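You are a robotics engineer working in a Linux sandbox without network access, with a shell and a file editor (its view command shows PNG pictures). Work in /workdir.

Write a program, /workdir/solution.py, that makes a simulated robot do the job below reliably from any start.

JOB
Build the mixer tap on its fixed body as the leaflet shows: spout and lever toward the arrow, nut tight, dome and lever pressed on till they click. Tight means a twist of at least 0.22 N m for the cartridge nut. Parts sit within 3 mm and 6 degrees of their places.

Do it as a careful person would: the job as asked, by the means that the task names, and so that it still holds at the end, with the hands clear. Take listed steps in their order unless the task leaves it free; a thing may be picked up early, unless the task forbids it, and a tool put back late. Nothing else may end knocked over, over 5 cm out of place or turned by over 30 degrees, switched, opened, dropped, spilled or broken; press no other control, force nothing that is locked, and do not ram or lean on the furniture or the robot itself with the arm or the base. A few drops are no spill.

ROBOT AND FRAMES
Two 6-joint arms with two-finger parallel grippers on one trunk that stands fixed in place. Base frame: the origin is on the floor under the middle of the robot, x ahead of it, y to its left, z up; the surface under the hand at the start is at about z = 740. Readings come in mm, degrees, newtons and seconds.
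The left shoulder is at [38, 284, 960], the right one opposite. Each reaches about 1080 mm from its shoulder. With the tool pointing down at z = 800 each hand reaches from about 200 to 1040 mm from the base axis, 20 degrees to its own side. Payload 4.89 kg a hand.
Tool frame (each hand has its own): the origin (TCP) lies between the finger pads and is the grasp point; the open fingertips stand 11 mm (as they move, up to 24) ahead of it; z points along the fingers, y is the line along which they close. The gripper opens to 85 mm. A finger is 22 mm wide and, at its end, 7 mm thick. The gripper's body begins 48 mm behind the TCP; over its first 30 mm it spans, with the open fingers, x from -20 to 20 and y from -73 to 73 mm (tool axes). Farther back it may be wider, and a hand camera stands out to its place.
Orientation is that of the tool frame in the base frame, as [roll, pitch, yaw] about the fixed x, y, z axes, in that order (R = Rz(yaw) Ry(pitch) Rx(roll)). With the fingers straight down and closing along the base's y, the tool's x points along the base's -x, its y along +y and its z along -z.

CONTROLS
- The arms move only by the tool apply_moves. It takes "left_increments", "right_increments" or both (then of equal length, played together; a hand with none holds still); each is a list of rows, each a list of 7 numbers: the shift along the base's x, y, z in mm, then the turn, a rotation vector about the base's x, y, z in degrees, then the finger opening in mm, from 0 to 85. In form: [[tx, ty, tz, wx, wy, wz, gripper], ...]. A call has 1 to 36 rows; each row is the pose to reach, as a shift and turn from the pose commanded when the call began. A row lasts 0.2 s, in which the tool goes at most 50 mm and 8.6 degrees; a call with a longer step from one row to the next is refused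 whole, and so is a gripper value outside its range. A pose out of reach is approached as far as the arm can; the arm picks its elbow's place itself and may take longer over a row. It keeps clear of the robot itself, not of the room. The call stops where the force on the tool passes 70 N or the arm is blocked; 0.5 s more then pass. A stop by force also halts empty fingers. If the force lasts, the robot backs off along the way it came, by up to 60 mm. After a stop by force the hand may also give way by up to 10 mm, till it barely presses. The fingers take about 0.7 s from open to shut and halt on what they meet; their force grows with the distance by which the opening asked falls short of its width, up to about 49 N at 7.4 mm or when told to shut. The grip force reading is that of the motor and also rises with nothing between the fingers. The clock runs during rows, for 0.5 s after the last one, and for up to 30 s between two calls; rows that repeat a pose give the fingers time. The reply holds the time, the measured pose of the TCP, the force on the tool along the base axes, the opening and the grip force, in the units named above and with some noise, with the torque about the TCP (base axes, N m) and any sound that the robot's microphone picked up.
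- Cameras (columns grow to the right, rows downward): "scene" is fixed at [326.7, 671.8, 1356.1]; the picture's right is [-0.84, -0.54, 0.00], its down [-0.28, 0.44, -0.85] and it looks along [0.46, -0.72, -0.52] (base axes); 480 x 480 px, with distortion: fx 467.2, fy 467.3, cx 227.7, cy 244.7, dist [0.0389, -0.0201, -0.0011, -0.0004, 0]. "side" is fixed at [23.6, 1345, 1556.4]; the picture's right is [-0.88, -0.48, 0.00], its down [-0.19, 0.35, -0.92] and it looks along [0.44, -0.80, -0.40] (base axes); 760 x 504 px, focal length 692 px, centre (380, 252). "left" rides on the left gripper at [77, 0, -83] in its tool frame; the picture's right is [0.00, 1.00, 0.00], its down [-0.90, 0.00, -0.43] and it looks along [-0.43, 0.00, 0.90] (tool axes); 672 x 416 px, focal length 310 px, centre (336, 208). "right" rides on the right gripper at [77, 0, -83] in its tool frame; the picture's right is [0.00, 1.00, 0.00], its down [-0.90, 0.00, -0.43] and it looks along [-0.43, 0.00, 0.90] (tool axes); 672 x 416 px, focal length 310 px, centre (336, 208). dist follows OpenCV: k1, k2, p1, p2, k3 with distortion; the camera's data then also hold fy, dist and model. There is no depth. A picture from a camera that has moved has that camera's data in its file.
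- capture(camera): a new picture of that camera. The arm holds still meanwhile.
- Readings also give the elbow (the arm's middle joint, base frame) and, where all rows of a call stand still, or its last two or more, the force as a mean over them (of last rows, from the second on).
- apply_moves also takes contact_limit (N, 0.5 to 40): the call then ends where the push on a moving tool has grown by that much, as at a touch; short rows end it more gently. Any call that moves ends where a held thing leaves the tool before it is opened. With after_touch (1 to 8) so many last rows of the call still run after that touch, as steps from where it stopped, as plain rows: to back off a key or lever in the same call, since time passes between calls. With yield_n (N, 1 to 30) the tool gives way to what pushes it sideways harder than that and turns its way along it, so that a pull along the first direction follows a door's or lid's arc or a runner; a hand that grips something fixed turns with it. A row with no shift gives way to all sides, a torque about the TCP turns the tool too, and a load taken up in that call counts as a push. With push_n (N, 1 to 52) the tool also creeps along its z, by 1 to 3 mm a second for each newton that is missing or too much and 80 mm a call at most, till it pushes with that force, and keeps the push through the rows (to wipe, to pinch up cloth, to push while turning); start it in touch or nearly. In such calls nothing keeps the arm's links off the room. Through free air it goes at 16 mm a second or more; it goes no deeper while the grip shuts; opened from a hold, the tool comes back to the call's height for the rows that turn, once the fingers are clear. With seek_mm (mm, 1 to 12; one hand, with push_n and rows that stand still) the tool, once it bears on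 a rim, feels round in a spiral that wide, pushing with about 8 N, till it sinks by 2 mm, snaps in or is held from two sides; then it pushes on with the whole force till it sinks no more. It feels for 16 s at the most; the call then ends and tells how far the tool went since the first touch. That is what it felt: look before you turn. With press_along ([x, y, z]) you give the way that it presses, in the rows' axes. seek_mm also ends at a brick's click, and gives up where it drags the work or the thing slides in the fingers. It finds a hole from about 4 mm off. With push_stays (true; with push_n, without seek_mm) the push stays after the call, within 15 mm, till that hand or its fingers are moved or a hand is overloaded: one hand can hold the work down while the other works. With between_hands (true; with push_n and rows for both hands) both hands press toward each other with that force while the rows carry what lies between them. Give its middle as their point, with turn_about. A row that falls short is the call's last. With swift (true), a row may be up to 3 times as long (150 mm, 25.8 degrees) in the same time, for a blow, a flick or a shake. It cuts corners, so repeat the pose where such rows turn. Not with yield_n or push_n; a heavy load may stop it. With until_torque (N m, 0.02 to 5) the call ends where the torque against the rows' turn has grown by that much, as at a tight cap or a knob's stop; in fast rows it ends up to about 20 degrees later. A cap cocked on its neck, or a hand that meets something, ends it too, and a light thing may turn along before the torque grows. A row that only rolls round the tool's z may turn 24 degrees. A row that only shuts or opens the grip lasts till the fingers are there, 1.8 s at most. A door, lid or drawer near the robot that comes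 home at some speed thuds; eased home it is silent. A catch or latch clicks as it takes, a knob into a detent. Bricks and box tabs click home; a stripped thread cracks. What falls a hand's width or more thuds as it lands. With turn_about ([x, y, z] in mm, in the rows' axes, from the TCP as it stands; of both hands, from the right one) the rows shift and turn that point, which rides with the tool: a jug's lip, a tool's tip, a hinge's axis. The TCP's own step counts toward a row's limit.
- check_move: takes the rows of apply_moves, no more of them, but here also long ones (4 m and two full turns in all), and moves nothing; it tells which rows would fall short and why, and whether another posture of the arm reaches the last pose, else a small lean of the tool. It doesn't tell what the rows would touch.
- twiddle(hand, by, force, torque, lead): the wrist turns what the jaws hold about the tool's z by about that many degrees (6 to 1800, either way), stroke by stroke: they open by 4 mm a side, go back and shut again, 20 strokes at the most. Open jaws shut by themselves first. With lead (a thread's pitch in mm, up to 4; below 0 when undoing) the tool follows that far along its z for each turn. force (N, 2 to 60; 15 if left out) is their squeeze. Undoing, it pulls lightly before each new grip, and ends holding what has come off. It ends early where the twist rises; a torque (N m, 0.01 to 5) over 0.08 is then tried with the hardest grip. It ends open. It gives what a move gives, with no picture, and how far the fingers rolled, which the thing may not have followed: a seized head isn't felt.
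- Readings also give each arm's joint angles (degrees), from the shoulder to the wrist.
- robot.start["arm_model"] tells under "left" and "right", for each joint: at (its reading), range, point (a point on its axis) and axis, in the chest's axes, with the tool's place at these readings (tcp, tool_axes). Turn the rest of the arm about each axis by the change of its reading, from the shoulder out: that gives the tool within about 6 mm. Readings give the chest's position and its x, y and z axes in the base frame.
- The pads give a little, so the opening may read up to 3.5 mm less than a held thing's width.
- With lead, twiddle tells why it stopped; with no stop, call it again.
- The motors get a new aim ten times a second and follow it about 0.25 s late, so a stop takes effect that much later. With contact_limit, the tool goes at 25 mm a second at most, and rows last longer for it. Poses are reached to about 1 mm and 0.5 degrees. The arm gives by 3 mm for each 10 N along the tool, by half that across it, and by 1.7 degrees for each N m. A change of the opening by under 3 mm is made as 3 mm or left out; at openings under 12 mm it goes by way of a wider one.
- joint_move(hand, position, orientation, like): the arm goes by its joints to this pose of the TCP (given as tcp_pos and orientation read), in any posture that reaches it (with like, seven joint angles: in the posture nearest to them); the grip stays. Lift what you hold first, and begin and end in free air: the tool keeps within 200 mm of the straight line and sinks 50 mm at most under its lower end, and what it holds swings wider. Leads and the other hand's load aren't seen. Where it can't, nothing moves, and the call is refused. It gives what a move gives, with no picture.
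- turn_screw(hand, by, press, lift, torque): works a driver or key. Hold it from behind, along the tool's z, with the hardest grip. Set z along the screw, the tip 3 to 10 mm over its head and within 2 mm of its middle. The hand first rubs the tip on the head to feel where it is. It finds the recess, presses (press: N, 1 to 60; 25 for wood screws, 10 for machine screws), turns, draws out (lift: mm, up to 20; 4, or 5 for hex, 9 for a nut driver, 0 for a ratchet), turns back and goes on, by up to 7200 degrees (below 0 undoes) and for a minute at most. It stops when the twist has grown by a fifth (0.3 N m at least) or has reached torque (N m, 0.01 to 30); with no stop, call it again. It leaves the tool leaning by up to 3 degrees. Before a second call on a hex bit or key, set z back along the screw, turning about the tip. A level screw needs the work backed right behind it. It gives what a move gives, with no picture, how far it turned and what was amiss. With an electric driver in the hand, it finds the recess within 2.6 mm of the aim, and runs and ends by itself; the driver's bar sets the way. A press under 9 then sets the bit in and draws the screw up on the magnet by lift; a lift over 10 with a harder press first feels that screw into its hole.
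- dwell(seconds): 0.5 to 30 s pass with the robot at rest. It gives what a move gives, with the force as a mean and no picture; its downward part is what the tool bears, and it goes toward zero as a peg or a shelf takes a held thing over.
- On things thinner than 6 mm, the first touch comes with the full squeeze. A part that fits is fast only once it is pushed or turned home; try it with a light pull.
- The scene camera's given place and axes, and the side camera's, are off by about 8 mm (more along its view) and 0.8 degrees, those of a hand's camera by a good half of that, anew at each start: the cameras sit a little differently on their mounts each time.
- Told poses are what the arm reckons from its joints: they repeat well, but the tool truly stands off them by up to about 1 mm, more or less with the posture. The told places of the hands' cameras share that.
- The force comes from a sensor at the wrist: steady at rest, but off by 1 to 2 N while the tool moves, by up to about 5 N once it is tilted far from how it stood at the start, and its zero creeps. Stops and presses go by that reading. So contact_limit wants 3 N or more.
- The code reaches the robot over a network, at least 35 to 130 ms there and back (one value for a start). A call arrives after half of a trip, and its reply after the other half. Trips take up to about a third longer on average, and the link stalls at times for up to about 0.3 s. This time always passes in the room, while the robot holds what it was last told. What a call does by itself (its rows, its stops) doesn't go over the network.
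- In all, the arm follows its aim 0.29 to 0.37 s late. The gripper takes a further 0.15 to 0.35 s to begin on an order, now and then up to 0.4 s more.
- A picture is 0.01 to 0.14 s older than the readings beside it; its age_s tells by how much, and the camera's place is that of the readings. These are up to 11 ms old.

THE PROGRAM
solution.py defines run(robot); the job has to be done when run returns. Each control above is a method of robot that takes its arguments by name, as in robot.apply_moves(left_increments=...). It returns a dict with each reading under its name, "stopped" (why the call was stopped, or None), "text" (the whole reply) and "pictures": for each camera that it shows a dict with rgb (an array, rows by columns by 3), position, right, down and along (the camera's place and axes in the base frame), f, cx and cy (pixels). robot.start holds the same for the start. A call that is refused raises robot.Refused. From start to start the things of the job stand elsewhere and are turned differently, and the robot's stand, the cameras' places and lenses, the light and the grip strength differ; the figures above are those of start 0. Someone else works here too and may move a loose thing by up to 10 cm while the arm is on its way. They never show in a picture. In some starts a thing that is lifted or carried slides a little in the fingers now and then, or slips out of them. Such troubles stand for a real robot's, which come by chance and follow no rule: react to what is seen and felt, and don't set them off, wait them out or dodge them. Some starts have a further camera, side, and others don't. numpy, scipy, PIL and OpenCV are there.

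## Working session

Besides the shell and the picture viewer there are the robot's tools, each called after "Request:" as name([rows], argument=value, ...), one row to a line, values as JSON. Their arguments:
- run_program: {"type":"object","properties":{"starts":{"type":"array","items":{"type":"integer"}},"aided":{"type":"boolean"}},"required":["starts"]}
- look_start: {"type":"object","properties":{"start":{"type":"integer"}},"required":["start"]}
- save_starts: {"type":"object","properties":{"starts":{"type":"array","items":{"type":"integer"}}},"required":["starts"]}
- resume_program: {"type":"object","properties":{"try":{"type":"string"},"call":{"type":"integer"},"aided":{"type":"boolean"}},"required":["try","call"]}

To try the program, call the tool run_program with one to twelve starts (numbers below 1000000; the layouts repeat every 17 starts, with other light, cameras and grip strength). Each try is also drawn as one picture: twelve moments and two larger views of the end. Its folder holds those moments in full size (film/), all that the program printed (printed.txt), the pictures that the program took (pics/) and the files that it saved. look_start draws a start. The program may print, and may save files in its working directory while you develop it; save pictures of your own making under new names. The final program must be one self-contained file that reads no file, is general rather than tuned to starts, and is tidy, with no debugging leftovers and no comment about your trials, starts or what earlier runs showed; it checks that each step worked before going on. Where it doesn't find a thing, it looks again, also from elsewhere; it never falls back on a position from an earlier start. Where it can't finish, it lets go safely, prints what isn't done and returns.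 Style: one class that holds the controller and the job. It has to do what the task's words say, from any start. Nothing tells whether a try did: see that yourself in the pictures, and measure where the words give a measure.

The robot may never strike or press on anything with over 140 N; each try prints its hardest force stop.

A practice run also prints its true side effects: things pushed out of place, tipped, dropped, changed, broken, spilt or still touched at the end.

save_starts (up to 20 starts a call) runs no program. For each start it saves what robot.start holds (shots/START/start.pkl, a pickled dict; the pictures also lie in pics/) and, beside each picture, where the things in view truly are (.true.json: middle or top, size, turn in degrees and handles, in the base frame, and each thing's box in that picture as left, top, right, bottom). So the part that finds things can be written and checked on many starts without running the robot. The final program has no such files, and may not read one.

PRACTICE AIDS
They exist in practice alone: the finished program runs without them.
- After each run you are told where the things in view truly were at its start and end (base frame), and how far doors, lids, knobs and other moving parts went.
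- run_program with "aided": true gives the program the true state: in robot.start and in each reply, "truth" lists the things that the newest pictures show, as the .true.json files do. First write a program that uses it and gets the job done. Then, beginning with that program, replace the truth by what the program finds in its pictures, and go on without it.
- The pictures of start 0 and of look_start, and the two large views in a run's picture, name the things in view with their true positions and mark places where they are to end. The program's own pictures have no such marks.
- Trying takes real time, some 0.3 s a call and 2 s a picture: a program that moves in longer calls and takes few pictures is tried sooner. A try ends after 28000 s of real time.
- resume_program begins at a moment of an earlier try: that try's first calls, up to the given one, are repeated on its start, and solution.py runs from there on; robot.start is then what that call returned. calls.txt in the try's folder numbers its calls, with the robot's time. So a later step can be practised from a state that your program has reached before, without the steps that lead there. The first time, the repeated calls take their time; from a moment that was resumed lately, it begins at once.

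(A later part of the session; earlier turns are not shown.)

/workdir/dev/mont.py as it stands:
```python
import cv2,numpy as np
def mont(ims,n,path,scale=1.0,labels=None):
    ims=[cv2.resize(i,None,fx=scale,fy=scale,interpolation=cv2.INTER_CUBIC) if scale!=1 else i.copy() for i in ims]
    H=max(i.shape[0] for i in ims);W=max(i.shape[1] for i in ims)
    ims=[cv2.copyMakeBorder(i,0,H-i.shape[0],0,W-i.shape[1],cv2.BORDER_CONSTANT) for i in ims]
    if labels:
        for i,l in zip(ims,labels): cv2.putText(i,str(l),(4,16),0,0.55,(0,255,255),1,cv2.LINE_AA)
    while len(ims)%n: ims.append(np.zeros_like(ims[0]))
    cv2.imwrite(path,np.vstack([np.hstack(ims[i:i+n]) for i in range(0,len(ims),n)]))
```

```bash
cd /workdir/dev; cat p2.py
```

```text
class TapBuilder:
    """The robot's controls, what is known of the table, and the steps of the job.

    A part is loose (at a measured pose), held (at the pose in_hand in the tool's frame) or built (at its seat).
    A step that does not work out raises an error, upon which the table is surveyed anew.
    """

    ATTEMPTS = 7

    def __init__(self, robot):
        self.robot, self.state = robot, robot.start
        self.opening, self.skew = dict.fromkeys(SIDE, 85.), dict.fromkeys(SIDE, np.zeros(6))
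        self.mount, self.wood = {}, dict.fromkeys(SIDE, 0.)
        self.body, self.fixtures, self.loose, self.built, self.done = None, {}, {}, {}, []
        self.holder = self.held = self.held_width = self.in_hand = None
        self.doubted, self.troubles, self.fast = collections.defaultdict(list), 0, False

    # Controls

    def call(self, control, **arguments):
        """Runs a control and tells whether it ran to its end."""
        self.state = getattr(self.robot, control)(**arguments)
        self.fast |= any(word in str(self.state.get('heard')) for word in ('snap', 'click'))
        if self.holder and self.width(self.holder) < self.held_width - 3.5:
            name, self.holder, self.held = self.held, None, None
            raise RuntimeError(f'the {name} left the fingers')
        return not self.state['stopped']

    def rows(self, hand, steps, **options):
        rows = [[*map(float, step), float(self.opening[hand])] for step in steps]
        return self.call('apply_moves', **{hand + '_increments': rows}, **options)

    def tool(self, hand):
        axes = Rotation.from_euler('xyz', self.state[hand + '_orientation'], degrees=True).as_matrix()
        return nudged(pose(self.state[hand + '_tcp_pos'], axes), self.skew[hand])

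    def width(self, hand):
        return self.state[hand + '_gripper_width']

    def force(self, hand):
        self.rows(hand, np.zeros((3, 6)))
        return np.array(self.state[hand + '_force'])

    def grip(self, hand, opening):
        if abs(opening - self.opening[hand]) > 1:
            self.opening[hand] = np.clip(opening, 0, 85)
            self.rows(hand, np.zeros((3, 6)))

    def release(self):
        hand, self.holder, self.held = self.holder, None, None
        self.grip(hand, self.held_width + 16)

    def shift(self, hand, step, pace=10., **options):
        """A short straight move, by a shift or a shift and turn, at so many mm a row."""
        step = np.r_[step, 0, 0, 0][:6]
        count = int(min(max(size(step[:3]) / pace, size(step[3:]) / 5), 34)) + 1
        return self.rows(hand, [step * min(k / count, 1) for k in range(1, count + 2)], **options)

    def push(self, force, rows=10):
        """Pushes along the left tool's z, and tells how far it sank."""
        before = self.tool('left')[2, 3]
        self.rows('left', np.zeros((rows, 6)), push_n=force)
        return before - self.tool('left')[2, 3]

    def look(self, hand):
        picture = self.robot.capture(camera=hand)['pictures'][hand]
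        U, _, V = np.linalg.svd(np.array([picture[axis] for axis in ('right', 'down', 'along')]).T)
        tool = pose(picture['position'], U @ V) @ inv(CAMERA)
        self.skew[hand] = self.skew[hand] + step_to(self.tool(hand), tool)
        view = dict(tool=tool, f=picture['f'], centre=np.array([picture['cx'], picture['cy']]) - .5,
                    image=np.sqrt(picture['rgb'].astype(np.float32) / 255 + .02), hues=hues(picture['rgb']),
                    fingers=moved(fingers(self.width(hand)), tool))
        return self.developed(hand, view)

    def developed(self, hand, view, margin=5):
        view = dict(view, T=view['tool'] @ self.mount.get(hand, CAMERA))
        return dict(view, colours=colour_maps(view['hues'] - self.wood[hand]), free=free_pixels(view, margin))

    # Moving about

    def scene(self, without=None):
        """Everything that stands on the table."""
        parts = [moved(PARTS[name].shape, T) for name, T in [*self.loose.items(), *self.built.items()]
                 if name not in (without, self.held)]
        return sum([*self.fixtures.values(), *parts], [])

    def travel(self, hand, goal):
        """Goes to a tool pose, or as far above it as keeps the hand and its load clear of the scene."""
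        points = np.vstack(hand_skin(round(self.width(hand))))
        if self.holder == hand:
            points = np.vstack([points, place(self.in_hand, skin(PARTS[self.held].shape, 3))])
        heights = np.maximum(widened(height_map(self.scene()), 14), 780 if self.holder else 815)
        wide = widened(heights, 40)
        path = route(hand, self.tool(hand), goal, 25)
        need = np.array([T[2, 3] + max(0, 12 - gap_under(place(T, points), heights),
                                       60 - gap_under(posture(hand, T)[2], wide)) for T in path])
        apart = np.abs(np.arange(len(path)) - np.arange(len(path))[:, None])
        levels = (need - 20 * np.maximum(apart - 1, 0)).max(1)
        lift = levels[0] - path[0][2, 3]
        if lift > 3 and not self.shift(hand, lift * Z):
            raise RuntimeError(f'the {hand} hand was stopped as it rose')
        start, path = self.tool(hand), [raised(T, z - T[2, 3]) for T, z in zip(path, levels)][1:]
        path += [raised(path[-1], z - levels[-1]) for z in np.linspace(levels[-1], need[-1], 3)]
        while path:
            stretch, path = path[:20], path[20:]
            if not self.rows(hand, [step_to(start, T) for T in stretch]):
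                raise RuntimeError(f'the {hand} hand was stopped on its way')
            start = stretch[-1]

    def creep(self, hand, goal):
        """Goes gently and straight to a tool pose nearby."""
        step = step_to(self.tool(hand), goal)
        if size(step[:2]) > 40 or size(step[3:]) > 20:
            raise RuntimeError(f'the {hand} hand did not get to its place')
        if size(step[:3]) > .8 or size(step[3:]) > 1:
            self.shift(hand, step, 5, contact_limit=6)
        if size(step_to(self.tool(hand), goal)[:3]) > 3:
            raise RuntimeError(f'the {hand} hand met something')

    def back_off(self, hand):
        self.shift(hand, step_to(self.tool(hand), self.tool(hand) @ BACK))

    def park(self, hand):
        if size(self.tool(hand)[:3, 3] - PARKED[hand]) > 20:
            self.travel(hand, pointing_down(PARKED[hand]))

    def use(self, hand, opening):
        """Gets the other hand out of the way, and opens this one in free air."""
        self.park('left' if hand == 'right' else 'right')
        if abs(opening - self.opening[hand]) > 1:
            self.travel(hand, self.tool(hand))
            self.grip(hand, opening)

    # Looking

    def survey(self, hand, offset):
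        """Views of the table from all round. The first good set also calibrates the camera."""
        self.use(hand, 85)
        views = []
        for x, y, z, yaw, lean in SURVEY[hand]:
            self.travel(hand, pointing_down(offset + (x, y, z), yaw, lean))
            views.append(self.look(hand))
        if hand not in self.mount:
            mount, mismatch = calibrate([self.developed(hand, view, 24) for view in views], CAMERA)
            if mismatch > 1:
                raise RuntimeError(f'the {hand} camera could not be calibrated')
            self.mount[hand] = mount
            self.wood[hand] = np.median([view['hues'][10:240:4, 100:570:4] for view in views], (0, 1, 2))
        return [self.developed(hand, view) for view in views]

    def map_table(self):
        """Finds the fixtures and the parts that are not done, each time from somewhat other places."""
        offset = turn(140 * self.troubles * Z) @ (25, 0, 20) * (self.troubles > 0)
        views = self.survey('right', offset) + self.survey('left', offset)
        slices = functools.cache(functools.partial(level_slice, views))
        if self.body is None:
            self.body = find_body(views, slices)
        peg = candidates(views, slices, PEG, [(pose(TABLE * Z), CELLS)], range(0, 360, 5))[0][1]
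        self.fixtures.update(block=moved(BLOCK + BRACKETS, self.body), body=moved(BODY, self.body),
                             peg=moved(PEG, peg), leaflet=moved(LEAFLET, find_leaflet(views, slices)))
        self.find_parts(views, slices)
        rings = np.array([T[:3, 3] for name, T in self.loose.items() if 'ring' in name and abs(T[2, 3] - RAILS) < 1.5])
        if len(rings) > 1 and 'rest' not in self.fixtures:
            along = np.linalg.svd(rings - rings.mean(0))[2][0]
            self.fixtures['rest'] = moved(REST, pose(rings.mean(0), turn(heading(along) * Z)))

    def find_parts(self, views, slices):
        """Looks for the parts as they are laid out, and for those that are missing or gave trouble in any lie.
        Of two like rings the later one is served first, since the earlier one may be on the tap."""
        def offers(name, found, share):
            return [(share * merit * .7 ** sum(size(at - T[:3, 3]) < 15 for at in self.doubted[name]), name, T)
                    for merit, T in found]

        names, fixtures = [name for name in PARTS if name not in self.done][::-1], sum(self.fixtures.values(), [])
        offered = sum([offers(name, find_upright(views, slices, PARTS[name], fixtures), 1) for name in names], [])
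        upright = assign(offered, fixtures, self.body, SURE)
        if names[-1] not in upright:
            offered += offers(names[-1], find_lodged(views, slices, PARTS[names[-1]], self.body), 1)
        for name in names:
            if name not in upright or self.troubles and name == names[-1]:
                others = sum([moved(PARTS[other].shape, T) for other, T in upright.items() if other != name], [])
                offered += offers(name, find_fallen(views, slices, PARTS[name], fixtures, others), .85)
        self.loose = assign(offered, fixtures, self.body, LIKELY)
        for name in assign(offered, fixtures, self.body, SURE):
            self.built.pop(name, None)

    def track(self, name, views, spins=(0,)):
        """Measures a loose part again from close by."""
        T = self.loose[name]
        steps = [(0, 0, 0, *spin * T[:3, 2]) for spin in spins]
        slack = FIRM if name == 'spout' or tilt_of(T) > 1 else FLAT
        T, quality = best_fit(views, PARTS[name].shape, T, steps, slack, self.scene(name), (9, 6, 4, 2.5, 1.5))
        if quality < .35:
            self.doubted[name].append(self.loose[name][:3, 3])
            raise RuntimeError(f'the {name} is not where it was seen')
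        self.loose[name] = T

    def find_lug(self):
        """Looks at each side of the cartridge in turn, to tell which one has the lug."""
        T, views = self.loose['cartridge'], []
        bearing = posture('left', pointing_down(T[:3, 3]))[0]
        self.use('left', PARTS['cartridge'].width + 20)
        for roll in sorted(wrap(heading(T[:3, 0]) - bearing + np.arange(4) * 90)):
            self.travel('left', pointing_down(T[:3, 3] + 105 * Z, bearing + np.clip(roll, -ROLL, ROLL)))
            views.append(self.look('left'))
        self.track('cartridge', views)
        sides = [self.loose['cartridge'] @ pose(axes=turn(yaw * Z)) for yaw in (0, 90, 180, 270)]
        evidence = [lug_evidence(max(views, key=lambda view: local(T, view['T'][:3, 3])[0]), T) for T in sides]
        if max(evidence) < .08:
            raise RuntimeError("the cartridge's lug was not seen")
        self.loose['cartridge'] = sides[np.argmax(evidence)]

    def measure_hold(self, view):
        """Measures how the part lies in the fingers, and tells whether the view showed it.
        It is taken to have turned in them only if that fits clearly better."""
        to_tool = inv(view['tool'])
        views = [dict(view, T=to_tool @ view['T'], tool=np.eye(4), fingers=moved(view['fingers'], to_tool))]
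        shape, others = PARTS[self.held].shape, moved(self.scene(), to_tool)
        spin = .02 if self.held == 'cartridge' else 3
        T, quality = fit(views, shape, self.in_hand, (2, 1, .3, .02, .02, spin), others=others)
        span = (0,) if quality > .62 else (-1, 0, 1)
        steps = [(4 * x, 0, 4 * z, 0, 12 * tilt, 0) for x, z, tilt in itertools.product(span, repeat=3)]
        slid, better = best_fit(views, shape, self.in_hand, steps, (2, 1, .3, .05, 3, spin), others)
        if better > quality + .08:
            T, quality = slid, better
        if quality > .3:
            self.in_hand = T
        return quality > .3

    def measure_tap(self, views):
        """Measures where the tap's axis stands as the left hand sees it, past the part that it holds."""
        shapes = {name: moved(PARTS[name].shape, self.built[name]) for name in self.done}
        inner = sum([shapes.pop(name, []) for name in ('cartridge', 'nut', 'dome')], [])
        views = [dict(view, fingers=view['fingers'] + moved(PARTS[self.held].shape, view['tool'] @ self.in_hand))
                 for view in views]
        T, quality = fit(views, BODY + moved(inner, inv(self.body)), self.body, (3, 3, .02, .01, .01, .01),
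                         (4, 2.5, 1.5, 1.5), sum(shapes.values(), []))
        if quality > .25 and size(T[:3, 3] - self.body[:3, 3]) < 4:
            self.built = {name: T @ inv(self.body) @ seat for name, seat in self.built.items()}
            self.body = T

    def find_on_tap(self, name, lifts=(0,), spins=(0,)):
        """Looks at the tap, and gives the pose of a part on its axis and how well that fits."""
        if name == 'spout':
            tool, slack = self.built[name] @ pointing_down((110, 0, 150), 180), (1, 1, .02, .02, .02, 9)
        else:
            yaw, slack = (0, 20, -20)[self.troubles % 3], (.02, .02, 9, .02, .02, 9)
            tool = pointing_down(self.body[:3, 3] + turn(yaw * Z) @ (-45, 0, 130), yaw)
        self.use('left', 85)
        self.travel('left', tool)
        steps = [(0, 0, lift, 0, 0, spin) for lift in lifts for spin in spins]
        return best_fit([self.look('left')], PARTS[name].shape, self.built[name], steps, slack, self.scene(name))

    # Taking and putting down

    def seat(self, name, in_hand=None):
        """The pose of a part on the tap. A round part is turned so that the hand stands at ease."""
        part = PARTS[name]
        if part.aim is not None:
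            return self.body @ pose(part.seat * Z, turn(part.aim * Z))
        return pose(self.body[:3, 3] + part.seat * Z, turn(-yaw_of(inv(in_hand)) * Z))

    def plan_grip(self, name):
        """The best way to take a part: one from which it can be mounted directly, or else be set down well."""
        part, T, plans = PARTS[name], self.loose[name], []
        lies = lies_of(part, T)
        for cost, width, grip in part.grips:
            tool = T @ grip
            if lean_of(tool) > STEEPEST:
                continue
            cost += lean_of(tool) + abs(wrap(yaw_of(tool) - 50 * self.troubles)) / 40
            if (width == part.width and lean_of(grip) < 1 and lean_of(tool) < 28
                    and posture('left', self.seat(name, inv(grip)) @ grip)[1]):
                plans.append(Plan(cost, 'left', width, tool, True))
            plans += [Plan(cost + 70 + extra, hand, width, tool, False)
                      for extra, _ in landings(lies, width, grip)[:1] for hand in SIDE]
        return roomiest(plans, self.scene(name), moved(part.shape, T))

    def hover(self, name):
        plan = self.plan_grip(name)
        self.use(plan.hand, plan.width + 20)
        self.travel(plan.hand, plan.tool @ BACK)
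        return plan

    def take(self, name):
        """Grips a part, and tells whether it can be mounted from this grip."""
        spins = range(-30, 46, 15) if name in ('cartridge', 'nut') else (0,)
        self.track(name, [self.look(self.hover(name).hand)], spins)
        if name == 'cartridge' and self.plan_grip(name).direct:
            self.find_lug()
        _, hand, width, tool, direct = self.hover(name)
        grip = inv(self.loose[name]) @ tool
        self.creep(hand, tool @ BACK)
        self.creep(hand, tool)
        self.track(name, [self.look(hand)])
        self.creep(hand, self.loose[name] @ grip)
        if 'ring' in name:
            self.reach_under(hand, name, width)
        self.grip(hand, width - (6 if 'ring' in name else 10))
        if abs(self.width(hand) - width) > 3:
            self.doubted[name].append(self.loose[name][:3, 3])
            self.grip(hand, width + 20)
            raise RuntimeError(f'the fingers did not shut on the {name}')
        self.holder, self.held, self.held_width, self.in_hand = hand, name, self.width(hand), inv(grip)
        self.in_hand[[0, 2], 3] = local(self.tool(hand), self.loose.pop(name)[:3, 3])[[0, 2]]
        self.built.pop(name, None)
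        return direct

    def reach_under(self, hand, name, width):
        """Takes the fingertips below a ring's foot, or down onto what it lies on, so that they cannot ride up it."""
        depth = place(self.tool(hand), hand_skin(width)[0])[:, 2].min() - self.loose[name][2, 3] + 3
        if depth > 1.5:
            self.grip(hand, width + 8)
            self.shift(hand, -depth * Z, 1, contact_limit=4)

    def put_down(self):
        """Sets the held part on a free place of the table in reach of the left hand, upright if the grip allows."""
        hand, name, part = self.holder, self.held, PARTS[self.held]
        self.travel(hand, self.tool(hand))
        self.measure_hold(self.look(hand))
        now, grip = self.tool(hand) @ self.in_hand, inv(self.in_hand)
        lies = landings(lies_of(part, now), self.held_width, grip)[:2]
        room = distance_transform_edt(height_map(self.scene() + moved(SPOUT, self.seat('spout'))) <= TABLE) * CELL
        points, plans = skin(part.shape, 12), []
        places = itertools.product(range(460, 721, 20), range(-180, 421, 20), range(0, 360, 30))
        for (cost, lie), (x, y, yaw) in itertools.product(lies, places):
            T = pose((x, y, 0), turn(yaw * Z)) @ lie
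            spots, step = place(T, points), step_to(now, T)
            free = min(room[cell_of(spots)].min(), 75)
            if free > 25 and np.hypot(x - 60, y - 420) < 860 and spots[:, 0].min() > 420:
                cost += size(step[:3]) / 20 + size(step[3:]) / 10 - free
                plans.append(Plan(cost, hand, self.held_width, T @ grip, False))
        tool = roomiest(plans, self.scene()).tool
        self.travel(hand, tool)
        self.touch_down(hand, tool)
        self.loose[name] = raised(tool, TABLE - place(tool @ self.in_hand, points)[:, 2].min()) @ self.in_hand
        self.built.pop(name, None)
        self.release()
        self.back_off(hand)

    def touch_down(self, hand, tool):
        """Goes down from above a tool pose till it meets something at about that height."""
        if self.shift(hand, step_to(self.tool(hand), raised(tool, 8)), 5, contact_limit=5):
            self.shift(hand, -12 * Z, 1.5, contact_limit=4)

    def spout_hinders(self, name):
        """Whether a part lies close under the mounted spout, or the hands have no room to take it."""
        shadow = widened(height_map(moved(SPOUT[1:], self.built['spout'])), 35)
        with contextlib.suppress(RuntimeError):
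            self.plan_grip(name)
            return gap_under(place(self.loose[name], skin(PARTS[name].shape, 6)), shadow) < -30
        return True

    def fetch(self, name):
        """Gets a part into the left hand, in a grip from which it can be mounted."""
        if name not in self.loose:
            raise RuntimeError(f'the {name} was not found')
        if 'spout' in self.done and self.spout_hinders(name):
            away = -np.copysign(50, local(self.seat('spout'), self.loose[name][:3, 3])[1])
            if abs(away - self.spout_angle()) > 10:
                self.swing(away)
        for _ in range(4):
            if self.take(name):
                return
            self.put_down()
        raise RuntimeError(f'the left hand cannot take the {name}')

    # Mounting

    def present(self, name, miss):
        """Holds the part over the tap and in line with it, but for a small miss along the tool's x."""
        def goal():
            return raised(self.seat(name, self.in_hand), 94 - PARTS[name].seat) @ inv(self.in_hand) @ pose(miss * X)

        views = []
        for aside in ((-40, 40, 0), (0, 0, 0)):
            self.travel('left', goal() @ pose(aside))
            views.append(self.look('left'))
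            if not self.measure_hold(views[-1]) or lean_of(self.in_hand) > 5:
                raise RuntimeError(f'the {name} does not lie right in the fingers')
            self.measure_tap(views)
        self.shift('left', step_to(self.tool('left'), goal()) * (1, 1, 0, 1, 1, 1))

    def foot(self):
        """The height of the held part's foot over that of the body."""
        return (self.tool('left') @ self.in_hand)[2, 3] - self.body[2, 3]

    def way_left(self):
        """How far the held part has yet to go down till it bears, or till the hand can follow no farther."""
        part, height = PARTS[self.held], self.tool('left')[2, 3] - self.body[2, 3]
        return min(self.foot() - part.seat - part.proud, height - tip(part.width) - part.seat - 1.5, height - 42)

    def lower(self):
        """Lowers the part, slowly till it is past the body's rim and giving way to what guides it.
        Tells whether it got there."""
        unloaded = self.force('left')
        for _ in range(10):
            if self.way_left() < 1:
                break
            depth, pace = (self.foot() - 74, 1.5) if self.foot() > 75 else (np.inf, 4)
            if self.shift('left', -min(depth, self.way_left()) * Z, pace, contact_limit=5) or self.way_left() < 1:
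                continue
            before = self.way_left()
            self.shift('left', -3 * Z, 1)
            force = self.force('left') - unloaded
            if size(force[:2]) > 2.5:
                self.shift('left', .15 * force * (1, 1, 0))
            elif before - self.way_left() < .7:
                break
        seen = self.measure_hold(self.look('left'))
        T = self.tool('left') @ self.in_hand
        down = self.way_left() < (6 if self.foot() < 72 else 3)
        return seen and down and size(T[:2, 3] - self.body[:2, 3]) < 4.5 and tilt_of(T) < 8

    def put_on(self, name):
        """Takes a part from the table and sets it on the tap."""
        self.fetch(name)
        self.built[name], self.fast = self.seat(name, self.in_hand), False
        for miss in (0, 1.2, -1.2):
            self.present(name, miss)
            if self.lower():
                break
        else:
            raise RuntimeError(f'the {name} does not go on')
        self.built[name] = self.seat(name, self.in_hand)
        if name == 'cartridge':
            self.push_home()
        if name != 'nut':
            self.release()

    def push_home(self):
        """Pushes the cartridge in till more force takes it no deeper."""
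        force, seat = 16, PARTS['cartridge'].seat
        for _ in range(14):
            if self.push(force) < .5:
                if force > 50 or force > 25 and self.foot() < seat + 2:
                    break
                force = min(force + 9, 52)
        home = self.foot() < seat + 4
        self.shift('left', .3 * max(self.force('left')[2], 0) * Z)
        if not home:
            raise RuntimeError('the cartridge does not go home')

    def tighten(self):
        """Screws the nut down till the twist reaches the torque."""
        if not self.holder:
            self.loose['nut'] = self.find_on_tap('nut', (0, 5), (0, 15))[0]
            self.take('nut')
            self.built['nut'] = self.seat('nut', self.in_hand)
        self.push(6, 4)
        self.holder = self.held = None
        for _ in range(4):
            self.call('twiddle', hand='left', by=900, force=20, torque=NUT_TORQUE, lead=NUT_LEAD)
            self.opening['left'], self.fast = self.width('left'), 'torque' in str(self.state['stopped'])
            if self.fast:
                return
        raise RuntimeError('the nut does not come tight')

    def press_on(self, name):
        """Presses the dome or the lever down with the fingertips till it clicks."""
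        opening, top = PRESSED[name]
        self.use('left', opening)
        tool = pointing_down(self.built[name][:3, 3] + (top + tip(opening)) * Z, yaw_of(self.tool('left')))
        self.travel('left', tool)
        self.touch_down('left', tool)
        for force in (15, 24, 33, 42, 52, 52):
            self.push(force, 8)
            if self.fast:
                return
        raise RuntimeError(f'the {name} does not click')

    def spout_angle(self):
        return step_to(self.seat('spout'), self.built['spout'])[5]

    def swing(self, angle):
        """Turns the mounted spout by its outlet, to this angle from the arrow."""
        spouts = [self.seat('spout') @ pose(axes=turn(a * Z)) for a in np.linspace(self.spout_angle(), angle, 24)]
        tools = [T @ SPOUT[2]['T'] @ pointing_down((72 + tip(28)) * Z, 180) for T in spouts]
        self.use('left', 50)
        self.travel('left', tools[0])
        self.creep('left', tools[0])
        self.grip('left', 28)
        self.rows('left', [step_to(self.tool('left'), T) for T in tools], contact_limit=20)
        self.built['spout'] = spouts[np.argmin([size((T - self.tool('left'))[:3, 3]) for T in tools])]
        self.grip('left', 50)

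    def aim_spout(self):
        """Sees to it that the spout points toward the arrow."""
        for tolerance in (1, 1.5, 2, 3):
            T, quality = self.find_on_tap('spout', spins=(-3, 0, 3))
            if quality < .25:
                raise RuntimeError('the spout is not seen in its seat')
            self.built['spout'] = T
            if abs(self.spout_angle()) < tolerance:
                return
            self.swing(0)
        raise RuntimeError('the spout does not stay toward the arrow')

    def lies_on_tap(self, name):
        """Whether a part that was last known over the tap has come to sit on it, ready to be made fast.
        If it stands proud or askew there, it counts as loose."""
        part = PARTS[name]
        lifts = (0,) if name == 'spout' else (0, 5, part.proud + 3)
        T, quality = self.find_on_tap(name, lifts, range(-60, 61, 6) if part.period == 360 else (0, 15))
        step = step_to(self.built[name], T)
        if quality < .38 and not self.fast:
            return False
        if not self.fast and (step[2] > (9 if name == 'nut' else 3.5) or name == 'lever' and abs(step[5]) > 4):
            self.loose[name] = T
            return False
        if name == 'spout':
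            self.built[name] = T
        self.loose.pop(name, None)
        return True

    # The job

    def mount_part(self, name):
        if name not in self.built or not self.lies_on_tap(name):
            self.put_on(name)
        if name == 'nut' and not self.fast:
            self.tighten()
        if name in PRESSED and not self.fast:
            self.press_on(name)
        if name != 'spout':
            T, quality = self.find_on_tap(name, (0, 5))
            if quality < .25 or not -3 < T[2, 3] - self.built[name][2, 3] < 5:
                raise RuntimeError(f'the {name} is not seen in its seat')
        if name in ('spout', 'lever') or 'spout' in self.done and abs(self.spout_angle()) > 3:
            self.aim_spout()

    def free_hands(self):
        """Sets down what is held, and draws leaning fingers back from what may be between them."""
        if self.holder:
            self.put_down()
        for hand in SIDE:
            if lean_of(self.tool(hand)) > 5:
                self.back_off(hand)

    def persist(self, name):
        """Mounts a part. After any trouble it frees the hands, looks over the table anew and tries again."""
        self.fast = False
        for attempt in range(self.ATTEMPTS):
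            try:
                if attempt or not self.done:
                    self.free_hands()
                    self.map_table()
                self.mount_part(name)
                return True
            except Exception as trouble:
                print(f'Trouble with the {name}: {trouble}.')
                self.troubles += 1
        return False

    def stand_clear(self):
        """Lets go, at worst on whatever is below the hand, and parks both hands."""
        with contextlib.suppress(RuntimeError, self.robot.Refused):
            self.free_hands()
            if 'spout' in self.done and abs(self.spout_angle()) > 3:
                self.aim_spout()
        with contextlib.suppress(RuntimeError, self.robot.Refused):
            if self.holder:
                self.shift(self.holder, -200 * Z, contact_limit=5)
                self.release()
        for hand in SIDE:
            with contextlib.suppress(RuntimeError, self.robot.Refused):
                self.park(hand)

    def build(self):
        for name in PARTS:
            if not self.persist(name):
                break
            self.done.append(name)
        self.stand_clear()
        left = [name for name in PARTS if name not in self.done]
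        print('Not done: ' + ', '.join(left) + '.' if left else 'The tap is built.')


def run(robot):
    TapBuilder(robot).build()
```

```bash
cd /workdir/dev; cat p3.py; cat t_fall.py; cat t_hold.py; cat lg.py; ls ../runs | tail -20
```

```text
# ---- development only ----
import pickle, time, sys, traceback
np.set_printoptions(suppress=True, linewidth=220, precision=2)
import builtins
OUT = open('log.txt', 'w')
def print(*a):
    builtins.print(*a, file=OUT, flush=True)
    if str(a[0]).startswith(('Trouble', 'Not', 'END', 'The tap', 'TORT', 'Traceback')): builtins.print(*a)
LOG = []; CUR = {'n': 0, 'b': None}
def P(T): return f"({T[0,3]:.1f},{T[1,3]:.1f},{T[2,3]:.1f}|t{tilt_of(T):.1f} y{heading(T[:3,0]):.1f})"
def PT(T): return f"({T[0,3]:.1f},{T[1,3]:.1f},{T[2,3]:.1f}|l{lean_of(T):.1f} y{yaw_of(T):.1f})"
_fit = fit
def fit(views, shape, T, slack, reaches=(6, 4, 2.5, 1.5, 1.5), others=()):
    R, q = _fit(views, shape, T, slack, reaches, others)
    f = sys._getframe(1)
    while f.f_code.co_name in ('<listcomp>', 'best_fit'): f = f.f_back
    who = f.f_code.co_name
    if who not in ('candidates', 'find_body'):
        LOG.append(dict(who=who, views=[{k: v[k] for k in ('T', 'tool', 'f', 'centre', 'fingers', 'n', 'wood')} for v in views], shape=shape, T0=T, T=R, q=q, slack=slack, others=others, held=CUR['b'].held))
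        CUR['fits'] = CUR.get('fits', []) + [(q, who, [v['n'] for v in views], step_to(T, R), R)]
    return R, q
def flush():
    F = CUR.pop('fits', [])
    if F:
        q, who, n, d, R = max(F, key=lambda f: f[0])
        if who == 'measure_hold': print(f'   hold x{len(F)} pic{n} stiff q{F[0][0]:.2f} d{F[0][3]} best q{q:.2f} d{d} -> {PT(CUR["b"].in_hand)}')
        else: print(f'   {who} x{len(F)} pic{n} q{q:.2f} d{d} -> {P(R)}')
_le = lug_evidence
def lug_evidence(*a):
    c = _le(*a); print(f'   lug {c:.2f}'); return c
_ff, _fu, _fl = find_fallen, find_upright, find_lodged
def find_lodged(*a):
    c = _fl(*a); print('   lodged', *[f'{m:.2f}{P(T)}' for m, T in c[:3]]); return c
def find_fallen(*a):
    c = _ff(*a); print('   fallen', [n for n in PARTS if PARTS[n] is a[2]], *[f'{m:.2f}{P(T)}' for m, T in c[:3]]); return c
def find_upright(*a):
    c = _fu(*a)
    if CUR['b'].troubles or c[0][0] < .45: print('   upright', [n for n in PARTS if PARTS[n] is a[2]], *[f'{m:.2f}{P(T)}' for m, T in c[:3]])
    return c
class Dev(TapBuilder):
    def look(self, hand):
        v = super().look(hand); CUR['n'] += 1; v['n'] = CUR['n']; return v
    def developed(self, hand, view, margin=5):
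        return dict(super().developed(hand, view, margin), wood=self.wood[hand])
    def call(self, control, **a):
        hand = a.get('hand') or ('left' if 'left_increments' in a else 'right')
        try: return super().call(control, **a)
        except RuntimeError:
            print('   SLIP at', self.state[hand + '_tcp_pos']); raise
        finally:
            CUR['calls'] = CUR.get('calls', 0) + 1
            s = self.state; opt = {k: v for k, v in a.items() if not k.endswith('increments')}
            if s['stopped'] or s.get('heard') or 'push_n' in opt or control != 'apply_moves':
                print(f"   [{CUR['calls'] + CUR['n']}] {hand} {opt} {s[hand+'_tcp_pos']} F{s[hand+'_force']} w{self.width(hand)} {s.get('heard') or ''} {s.get('fingers rolled','')} {(s['stopped'] or '')[:75]}")
    def force(self, hand):
        f = super().force(hand); print('   force', f, 'z', self.state[hand + '_tcp_pos'][2]); return f
    def present(self, name, miss):
        if TORTURE.get(name):
            kind, *arg = TORTURE[name].pop(0); print('TORTURE', name, kind, arg)
            if kind == 'drop':   # x, y, height of the foot, turn of the part
                T = pose((arg[0], arg[1], 740 + arg[2]), turn(arg[3]) @ self.seat(name, self.in_hand)[:3, :3])
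                self.travel('left', T @ inv(self.in_hand))
            else:
                Dev0(self, name, miss)
                self.shift('left', (0, 0, arg[0], 0, 0, 0), 5, contact_limit=4)
                if arg[1]: self.shift('left', (0, 0, 0, 0, 0, arg[1]))
            self.release(); self.rows('left', np.zeros((5, 6)))
            raise RuntimeError('tortured')
        return Dev0(self, name, miss)
def wrapped(name):
    f = getattr(TapBuilder, name)
    def g(self, *a, **k):
        if name in ('take', 'put_down', 'present', 'map_table', 'press_on', 'swing', 'tighten', 'lies_on_tap'): print(f"{name} {a[:1]} [{CUR.get('calls', 0) + CUR['n']}] t={self.state['time_s']:.0f} cpu={time.process_time():.0f}")
        try: r = f(self, *a, **k)
        finally: flush()
        if name == 'plan_grip': print(f'   plan {r.hand} c{r.cost:.0f} w{r.width} {PT(r.tool)} direct={r.direct}')
        if name == 'lower': print(f'   lower {r} left {self.way_left():.1f} at {P(self.tool("left") @ self.in_hand)}')
        if name == 'take': print(f'   shut w{self.width(self.holder)} f{self.state[self.holder + "_grasp_force"]} F{self.state[self.holder + "_force"]}')
        if name == 'put_down': print('   down', PT(self.tool('left')), PT(self.tool('right')), *[f'{k}{P(T)}' for k, T in list(self.loose.items())[-1:]])
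        if name == 'find_on_tap': print(f'   ON TAP {a[0]} dz {r[0][2,3] - self.built[a[0]][2,3]:.1f} yaw {step_to(self.built[a[0]], r[0])[5]:.1f}')
        if name == 'map_table': print('   body', P(self.body), *[f'{k}{P(T)}' for k, T in self.loose.items()], list(self.built))
        return r
    return g
for _n in ('take', 'put_down', 'map_table', 'press_on', 'plan_grip', 'lower', 'find_on_tap', 'measure_hold', 'measure_tap', 'track', 'swing', 'tighten', 'lies_on_tap'): setattr(Dev, _n, wrapped(_n))
Dev0 = wrapped('present')
def run(robot):
    CUR['b'] = b = Dev(robot)
    try: b.build()
    except Exception: print(traceback.format_exc())
    finally:
        print(f"END t={b.state['time_s']:.0f} cpu={time.process_time():.0f} pics={CUR['n']} troubles={b.troubles}")
        pickle.dump(dict(log=LOG, mount=b.mount, wood=b.wood), open('log.pkl', 'wb'))
from lg import *
def setup(tag,first):
    r=Run(tag); views=[r.raw(n) for n in range(first,first+17)]
    slices=functools.cache(functools.partial(level_slice,views))
    return r,views,slices
if __name__=='__main__':
    tag,first,name=sys.argv[1],int(sys.argv[2]),sys.argv[3]
    r,views,slices=setup(tag,first); t0=time.time()
    body=find_body(views,slices)
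    peg = candidates(views, slices, PEG, [(pose(TABLE * Z), CELLS)], range(0, 360, 5))[0][1]
    fx=moved(BLOCK+BRACKETS+BODY,body)+moved(PEG,peg)+moved(LEAFLET, find_leaflet(views, slices))
    print('body',P(body),time.time()-t0)
    others=[]
    for n,p in PARTS.items():
        if n=='lower slip ring': continue
        c=find_upright(views,slices,p,fx); print(n,*[f'{m:.2f}{P(T)}' for m,T in c[:3]],f'{time.time()-t0:.0f}')
        if n!=name and c[0][0]>.4: others+=moved(p.shape,c[0][1])
    c=find_fallen(views,slices,PARTS[name],fx,others); print(f'{time.time()-t0:.0f}')
    for m,T in c: print(f'{m:.2f}{P(T)} up{T[2,:3]}')
    T=c[0][1]; mont([overlay(v,PARTS[name].shape,T,fx,2) for v in best_views(views,PARTS[name].shape,T,6)],3,f'/tmp/f{tag}.png')
from lg import *
from multiprocessing import Pool
def job(a):
    tag,n=a; r=Run(tag)
    e=[e for e in r.log if e['views'][-1]['n']==n and 'hold' in e['who']][0]
    views=[r.view(v) for v in e['views']]; shape=e['shape']; T0=e['T0']; others=e['others']
    spin=.02 if e['held']=='cartridge' else 3
    steps=[(4*x,0,4*z,0,12*tilt,0) for x,z,tilt in itertools.product((-1,0,1),repeat=3)]
    T,q=best_fit(views,shape,T0,steps,(2,1,.3,.05,3,spin),others)
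    return f"{tag} {n} {e['held']:16s} {e['q']:.2f} {step_to(T0,e['T'])[:3]} | {q:.2f} {step_to(T0,T)} {'***' if q>e['q']+.08 else ''}"
if __name__=='__main__':
    jobs=[]
    for tag in sys.argv[1:]:
        r=Run(tag); jobs+=[(tag,n) for n in sorted({e['views'][-1]['n'] for e in r.log if 'hold' in e['who']})]
    cv2.setNumThreads(1)
    with Pool(4) as p:
        for s in p.imap(job,jobs): print(s,flush=True)
import sys,time,pickle,glob,json
exec(open('/workdir/dev/p1.py').read()+open('/workdir/dev/p1b.py').read())
from mont import mont
np.set_printoptions(suppress=True, linewidth=200, precision=2)
def P(T): return f"({T[0,3]:.1f},{T[1,3]:.1f},{T[2,3]:.1f}|t{tilt_of(T) if T[2,2]>0 else 180-tilt_of(T):.1f} y{heading(T[:3,0]):.1f})"
class Run:
    def __init__(s,tag):
        s.d=glob.glob(f'/workdir/runs/{tag}')[0] if '_' in tag else sorted(glob.glob(f'/workdir/runs/*_start{tag}/log.pkl'))[-1][:-8]
        D=pickle.load(open(s.d+'/log.pkl','rb')); s.log,s.mount,s.wood=D['log'],D['mount'],D['wood']
        s.pics=[p for p in sorted(glob.glob(s.d+'/pics/*.png'),key=lambda p:int(p.split('/')[-1].split('_')[0])) if not p.split('/')[-1].startswith('000_')]
    def rgb(s,n): return cv2.imread(s.pics[n-1])[:,:,::-1]
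    def view(s,v):
        rgb=s.rgb(v['n']); v=dict(v,rgb=rgb,hues=hues(rgb),image=np.sqrt(rgb.astype(np.float32)/255+.02),colours=colour_maps(hues(rgb)-v['wood']))
        v['free']=free_pixels(dict(v,fingers=v['fingers'][:8]),5); return v
    def raw(s,n,w=85):
        j=json.load(open(s.pics[n-1][:-3]+'json')); h='left' if 'left' in s.pics[n-1].split('/')[-1] else 'right'
        U,_,V=np.linalg.svd(np.array([j[a] for a in('right','down','along')]).T); tool=pose(j['position'],U@V)@inv(CAMERA)
        return s.view(dict(n=n,tool=tool,T=tool@s.mount[h],f=j['f'],centre=np.array([j['cx'],j['cy']])-.5,fingers=moved(fingers(w),tool),wood=s.wood[h]))
    def best(s,n,who=None):
        c=[e for e in s.log if e['views'][-1]['n']==n and (who is None or who in e['who'])]
        return max(c,key=lambda e:e['q'])
def overlay(v,shape,T,others=(),scale=2,pad=25,dots=True):
    sh=moved(shape,T); eye=v['T'][:3,3]; pts,al=outline(sh,2,eye); k=visible(v,pts,sh+list(others)); pts,al=pts[k],al[k]
    uv=project(v,pts if len(pts) else T[None,:3,3]); lo=np.maximum(uv.min(0)-pad,0).astype(int); hi=(uv.max(0)+pad).astype(int)
    im=cv2.resize((255*(v['rgb'][lo[1]:hi[1],lo[0]:hi[0],::-1]/255.)**.8).astype(np.uint8),None,fx=scale,fy=scale,interpolation=cv2.INTER_CUBIC)
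    if dots and len(pts):
        nr=unit(project(v,pts+.1*al)-uv)[:,::-1]*(1,-1); o,c=nearest_edges(v['image'],uv,nr,1.5)
        for p,oo,cc in zip(uv,o,c):
            q=((p-lo+.5)*scale-.5)*4; cv2.circle(im,(int(q[0]),int(q[1])),4,(0,255,0) if abs(oo)<.7 and cc>.4 else (0,0,255),-1,cv2.LINE_AA,2)
    return im
if __name__=='__main__':
    # lg.py START scale ncols  n[:who] | rN ...
    ims=[];lab=[]; r=Run(sys.argv[1]); sc=float(sys.argv[2])
    for a in sys.argv[4:]:
        if a[0]=='s': r=Run(a[1:]); continue
        if a[0]=='r': ims.append(cv2.resize(r.rgb(int(a[1:]))[:,:,::-1],None,fx=sc/2,fy=sc/2)); lab.append(a); continue
        n,_,who=a.partition(':'); e=r.best(int(n),who or None)
        for v in e['views']: ims.append(overlay(r.view(v),e['shape'],e['T'],e['others'],sc)); lab.append(f"{v['n']} q{e['q']:.2f}")
    mont(ims,int(sys.argv[3]),'/tmp/a.png',1,lab)
019_start52
020_start53
020_start54
020_start55
020_start56
020_start57
020_start58
021_start58
022_start60
022_start64
023_start65
023_start77
024_start59
024_start61
025_start62
026_start63
027_start66
027_start67
027_start68
027_start69
```

```bash
cd /workdir/dev; grep -n -A40 "SLIP" ../runs/027_start66/log.txt | tail -90 | cut -c1-260
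```

```text
155:   SLIP at [724.5, 108.1, 818.2]
156-   [287] right {} [724.5, 108.1, 818.2] F[0.7, 0.4, 1.2] w46.4   stopped in row 12 (right hand): the held thing left the tool; the commanded
157-Trouble with the dome: the dome left the fingers.
158-map_table () [288] t=749 cpu=119
159-   upright ['lever'] 0.60(788.5,452.8,740.0|t0.0 y-151.6) 0.24(1004.2,335.8,740.0|t0.0 y-106.6) 0.24(994.3,227.6,740.0|t0.0 y-103.0)
160-   upright ['dome'] 0.18(763.7,94.0,740.0|t0.0 y0.0) 0.14(1030.2,462.8,778.0|t0.0 y0.0) 0.14(1006.3,176.3,758.0|t0.0 y-0.0)
161-   lodged 0.11(761.7,226.9,869.1|t15.0 y60.0) 0.11(763.9,227.7,877.2|t20.6 y-44.2) 0.10(767.0,232.8,862.4|t9.0 y51.9)
162-   fallen ['dome'] 0.55(766.0,93.5,774.7|t158.5 y-77.0) 0.34(764.8,92.7,747.0|t14.0 y-104.8) 0.34(758.6,94.0,753.8|t25.6 y89.1)
163-   body (775.9,219.2,778.0|t0.0 y90.4) lever(788.5,452.8,740.0|t0.0 y-151.6) dome(766.0,93.5,774.7|t158.5 y-77.0) ['base ring', 'lower slip ring', 'spout', 'upper slip ring', 'cartridge', 'nut']
164-   plan left c500 w56 (761.1,93.4,784.4|l18.5 y-1.2) direct=False
165-take ('dome',) [330] t=835 cpu=160
166-   plan left c500 w56 (761.1,93.4,784.4|l18.5 y-1.2) direct=False
167-   track x1 pic[84] q0.66 d[-0.26 -0.47 -0.04 -0.01  0.05  0.25] -> (765.7,93.0,774.6|t158.4 y-76.7)
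168-   plan left c503 w56 (761.1,90.8,784.2|l20.2 y11.2) direct=False
169-   track x1 pic[85] q0.46 d[ 0.12  0.07  0.03 -0.07  0.49  1.31] -> (765.9,93.1,774.7|t158.0 y-75.4)
170-   shut w56.0 f37.3 F[1.0, 1.1, 1.6]
171-put_down () [341] t=886 cpu=161
172-   hold x28 pic[86] stiff q0.58 d[ 0.13 -0.47  0.02 -0.    0.    0.86] best q0.58 d[ 0.13 -0.47  0.02 -0.    0.    0.86] -> (-1.8,-0.5,10.0|l140.0 y90.9)
173-   [347] left {'contact_limit': 4} [580.3, 118.5, 775.2] F[-2.7, -2.5, 1.3] w56.0   stopped in row 10 (left hand): the force on the tool changed by as much as 
174-   down (607.9,112.9,796.7|l51.6 y18.3) (479.8,-449.3,1030.2|l0.1 y-0.3) dome(574.9,120.0,768.5|t90.0 y-90.0)
175-take ('dome',) [349] t=906 cpu=165
176-   plan left c161 w56 (550.5,120.0,779.2|l42.0 y-0.0) direct=False
177-   track x1 pic[87] q0.16 d[ 0.56  1.88  0.03  0.    0.01 -1.22] -> (575.5,121.9,768.5|t90.0 y-91.2)
178-Trouble with the dome: the dome is not where it was seen.
179-map_table () [355] t=918 cpu=166
180-   upright ['lever'] 0.66(788.1,452.9,740.0|t0.0 y-151.4) 0.24(994.5,223.9,740.0|t0.0 y-102.3) 0.23(1001.1,261.9,740.0|t0.0 y-106.0)
181-   upright ['dome'] 0.15(787.3,444.8,740.0|t0.0 y0.0) 0.12(1004.9,256.0,740.0|t0.0 y-0.0) 0.11(1012.3,382.6,740.0|t0.0 y0.0)
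182-   lodged 0.13(768.5,229.1,855.2|t25.8 y-64.0) 0.10(773.4,234.5,870.1|t5.3 y24.1) 0.10(774.3,233.7,868.5|t16.2 y-112.0)
183-   fallen ['dome'] 0.21(811.4,320.3,768.9|t85.5 y93.7) 0.20(810.3,321.6,769.2|t68.1 y78.9) 0.20(994.9,149.2,776.5|t104.0 y-87.5)
184-   body (775.9,219.2,778.0|t0.0 y90.4) lever(788.1,452.9,740.0|t0.0 y-151.4) dome(994.9,149.2,776.5|t104.0 y-87.5) ['base ring', 'lower slip ring', 'spout', 'upper slip ring', 'cartridge', 'nut']
185-   plan left c453 w56 (983.8,152.4,787.5|l20.9 y2.7) direct=False
186-take ('dome',) [398] t=1008 cpu=209
187-   plan left c453 w56 (983.8,152.4,787.5|l20.9 y2.7) direct=False
188-   track x1 pic[105] q0.16 d[ 3.28 -0.8   0.07  0.    0.04 -0.64] -> (998.2,148.4,776.6|t103.9 y-88.1)
189-Trouble with the dome: the dome is not where it was seen.
190-map_table () [404] t=1050 cpu=210
191-   upright ['lever'] 0.65(788.1,453.0,740.0|t0.0 y-151.2) 0.22(1003.9,338.5,740.0|t0.0 y-97.6) 0.22(999.8,264.4,740.0|t0.0 y90.9)
192-   upright ['dome'] 0.15(1006.3,176.7,758.0|t0.0 y0.0) 0.14(1027.7,463.0,778.0|t0.0 y0.0) 0.12(789.3,445.5,740.0|t0.0 y0.0)
193-   lodged 0.11(768.4,219.2,876.9|t14.1 y160.0) 0.11(771.1,230.1,869.4|t22.6 y36.2) 0.10(768.0,227.0,876.8|t33.2 y8.3)
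194-   fallen ['dome'] 0.26(1011.6,111.1,763.2|t92.0 y0.6) 0.23(995.4,110.5,785.4|t87.5 y-6.4) 0.22(999.4,103.4,773.2|t105.3 y1.5)
195-   body (775.9,219.2,778.0|t0.0 y90.4) lever(788.1,453.0,740.0|t0.0 y-151.2) dome(997.5,178.4,770.4|t90.7 y-88.3) ['base ring', 'lower slip ring', 'spout', 'upper slip ring', 'cartridge', 'nut']
```

```bash
cd /workdir/dev; time python t_fall.py 66 88 dome
```

```text
body (779.4,216.9,778.0|t0.0 y92.3) 7.968631267547607
base ring 0.14(1007.9,111.5,758.0|t0.0 y-0.0) 0.14(1005.2,111.7,761.0|t0.0 y-0.0) 0.12(1004.0,228.8,761.0|t0.0 y-0.0) 12
spout 0.17(978.8,194.1,744.8|t17.4 y80.7) 0.15(722.4,326.4,759.7|t24.0 y-96.2) 0.15(980.8,228.8,743.2|t17.7 y79.4) 29
upper slip ring 0.15(734.7,322.4,778.0|t0.0 y-0.0) 0.13(734.4,293.2,778.0|t0.0 y0.0) 0.12(731.6,177.0,778.0|t0.0 y-0.0) 31
cartridge 0.13(562.1,101.1,740.0|t0.0 y-92.9) 0.12(1008.5,137.1,758.0|t0.0 y155.3) 0.11(563.6,118.9,740.0|t0.0 y58.0) 34
nut 0.05(705.6,96.2,740.0|t0.0 y24.0) 0.05(786.7,453.7,740.0|t0.0 y21.5) 0.04(636.7,-96.2,740.0|t0.0 y15.3) 36
dome 0.15(787.3,444.8,740.0|t0.0 y0.0) 0.12(1004.9,256.0,740.0|t0.0 y-0.0) 0.11(1012.3,382.6,740.0|t0.0 y0.0) 38
lever 0.66(788.1,452.9,740.0|t0.0 y-151.4) 0.24(994.5,223.9,740.0|t0.0 y-102.3) 0.23(1001.1,261.9,740.0|t0.0 y-106.0) 41
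48
0.21(811.4,320.3,768.9|t85.5 y93.7) up[-0.    1.    0.08]
0.20(810.3,321.6,769.2|t68.1 y78.9) up[-0.03  0.93  0.37]
0.20(994.9,149.2,776.5|t76.0 y-87.5) up[ 0.01  0.97 -0.24]
0.19(740.6,180.1,778.6|t71.7 y-1.8) up[-0.01  0.95 -0.31]
0.18(997.9,165.0,769.5|t85.9 y-106.5) up[-0.    1.   -0.07]
0.18(994.4,145.3,769.1|t86.5 y-90.6) up[-0.    1.   -0.06]
0.18(995.9,171.5,776.4|t76.8 y-89.4) up[ 0.    0.97 -0.23]
0.18(737.9,179.6,768.2|t87.6 y0.8) up[ 0.    1.   -0.04]
0.17(999.2,198.2,769.0|t88.9 y-86.6) up[ 0.    1.   -0.02]
0.17(826.6,320.9,766.7|t69.2 y-90.6) up[0.   0.93 0.36]
0.17(806.3,324.2,773.4|t72.2 y74.4) up[-0.    0.95 -0.31]
0.16(793.5,317.1,805.2|t72.0 y-94.1) up[0.02 0.95 0.31]
0.15(962.9,187.9,764.7|t77.5 y69.4) up[0.02 0.98 0.22]
0.15(959.2,166.1,767.1|t75.6 y70.6) up[0.02 0.97 0.25]
0.12(810.0,292.8,765.4|t77.7 y92.6) up[ 0.01  0.98 -0.21]
0.12(809.5,278.6,770.4|t78.8 y87.2) up[-0.01  0.98 -0.19]
real	0m50.614s
user	0m55.408s
sys	0m1.297s
```

```bash
cd /workdir/dev; python lg.py 66 2 3 r87 r88 r92 r93 r95 r102
```

```text
(no output)
```

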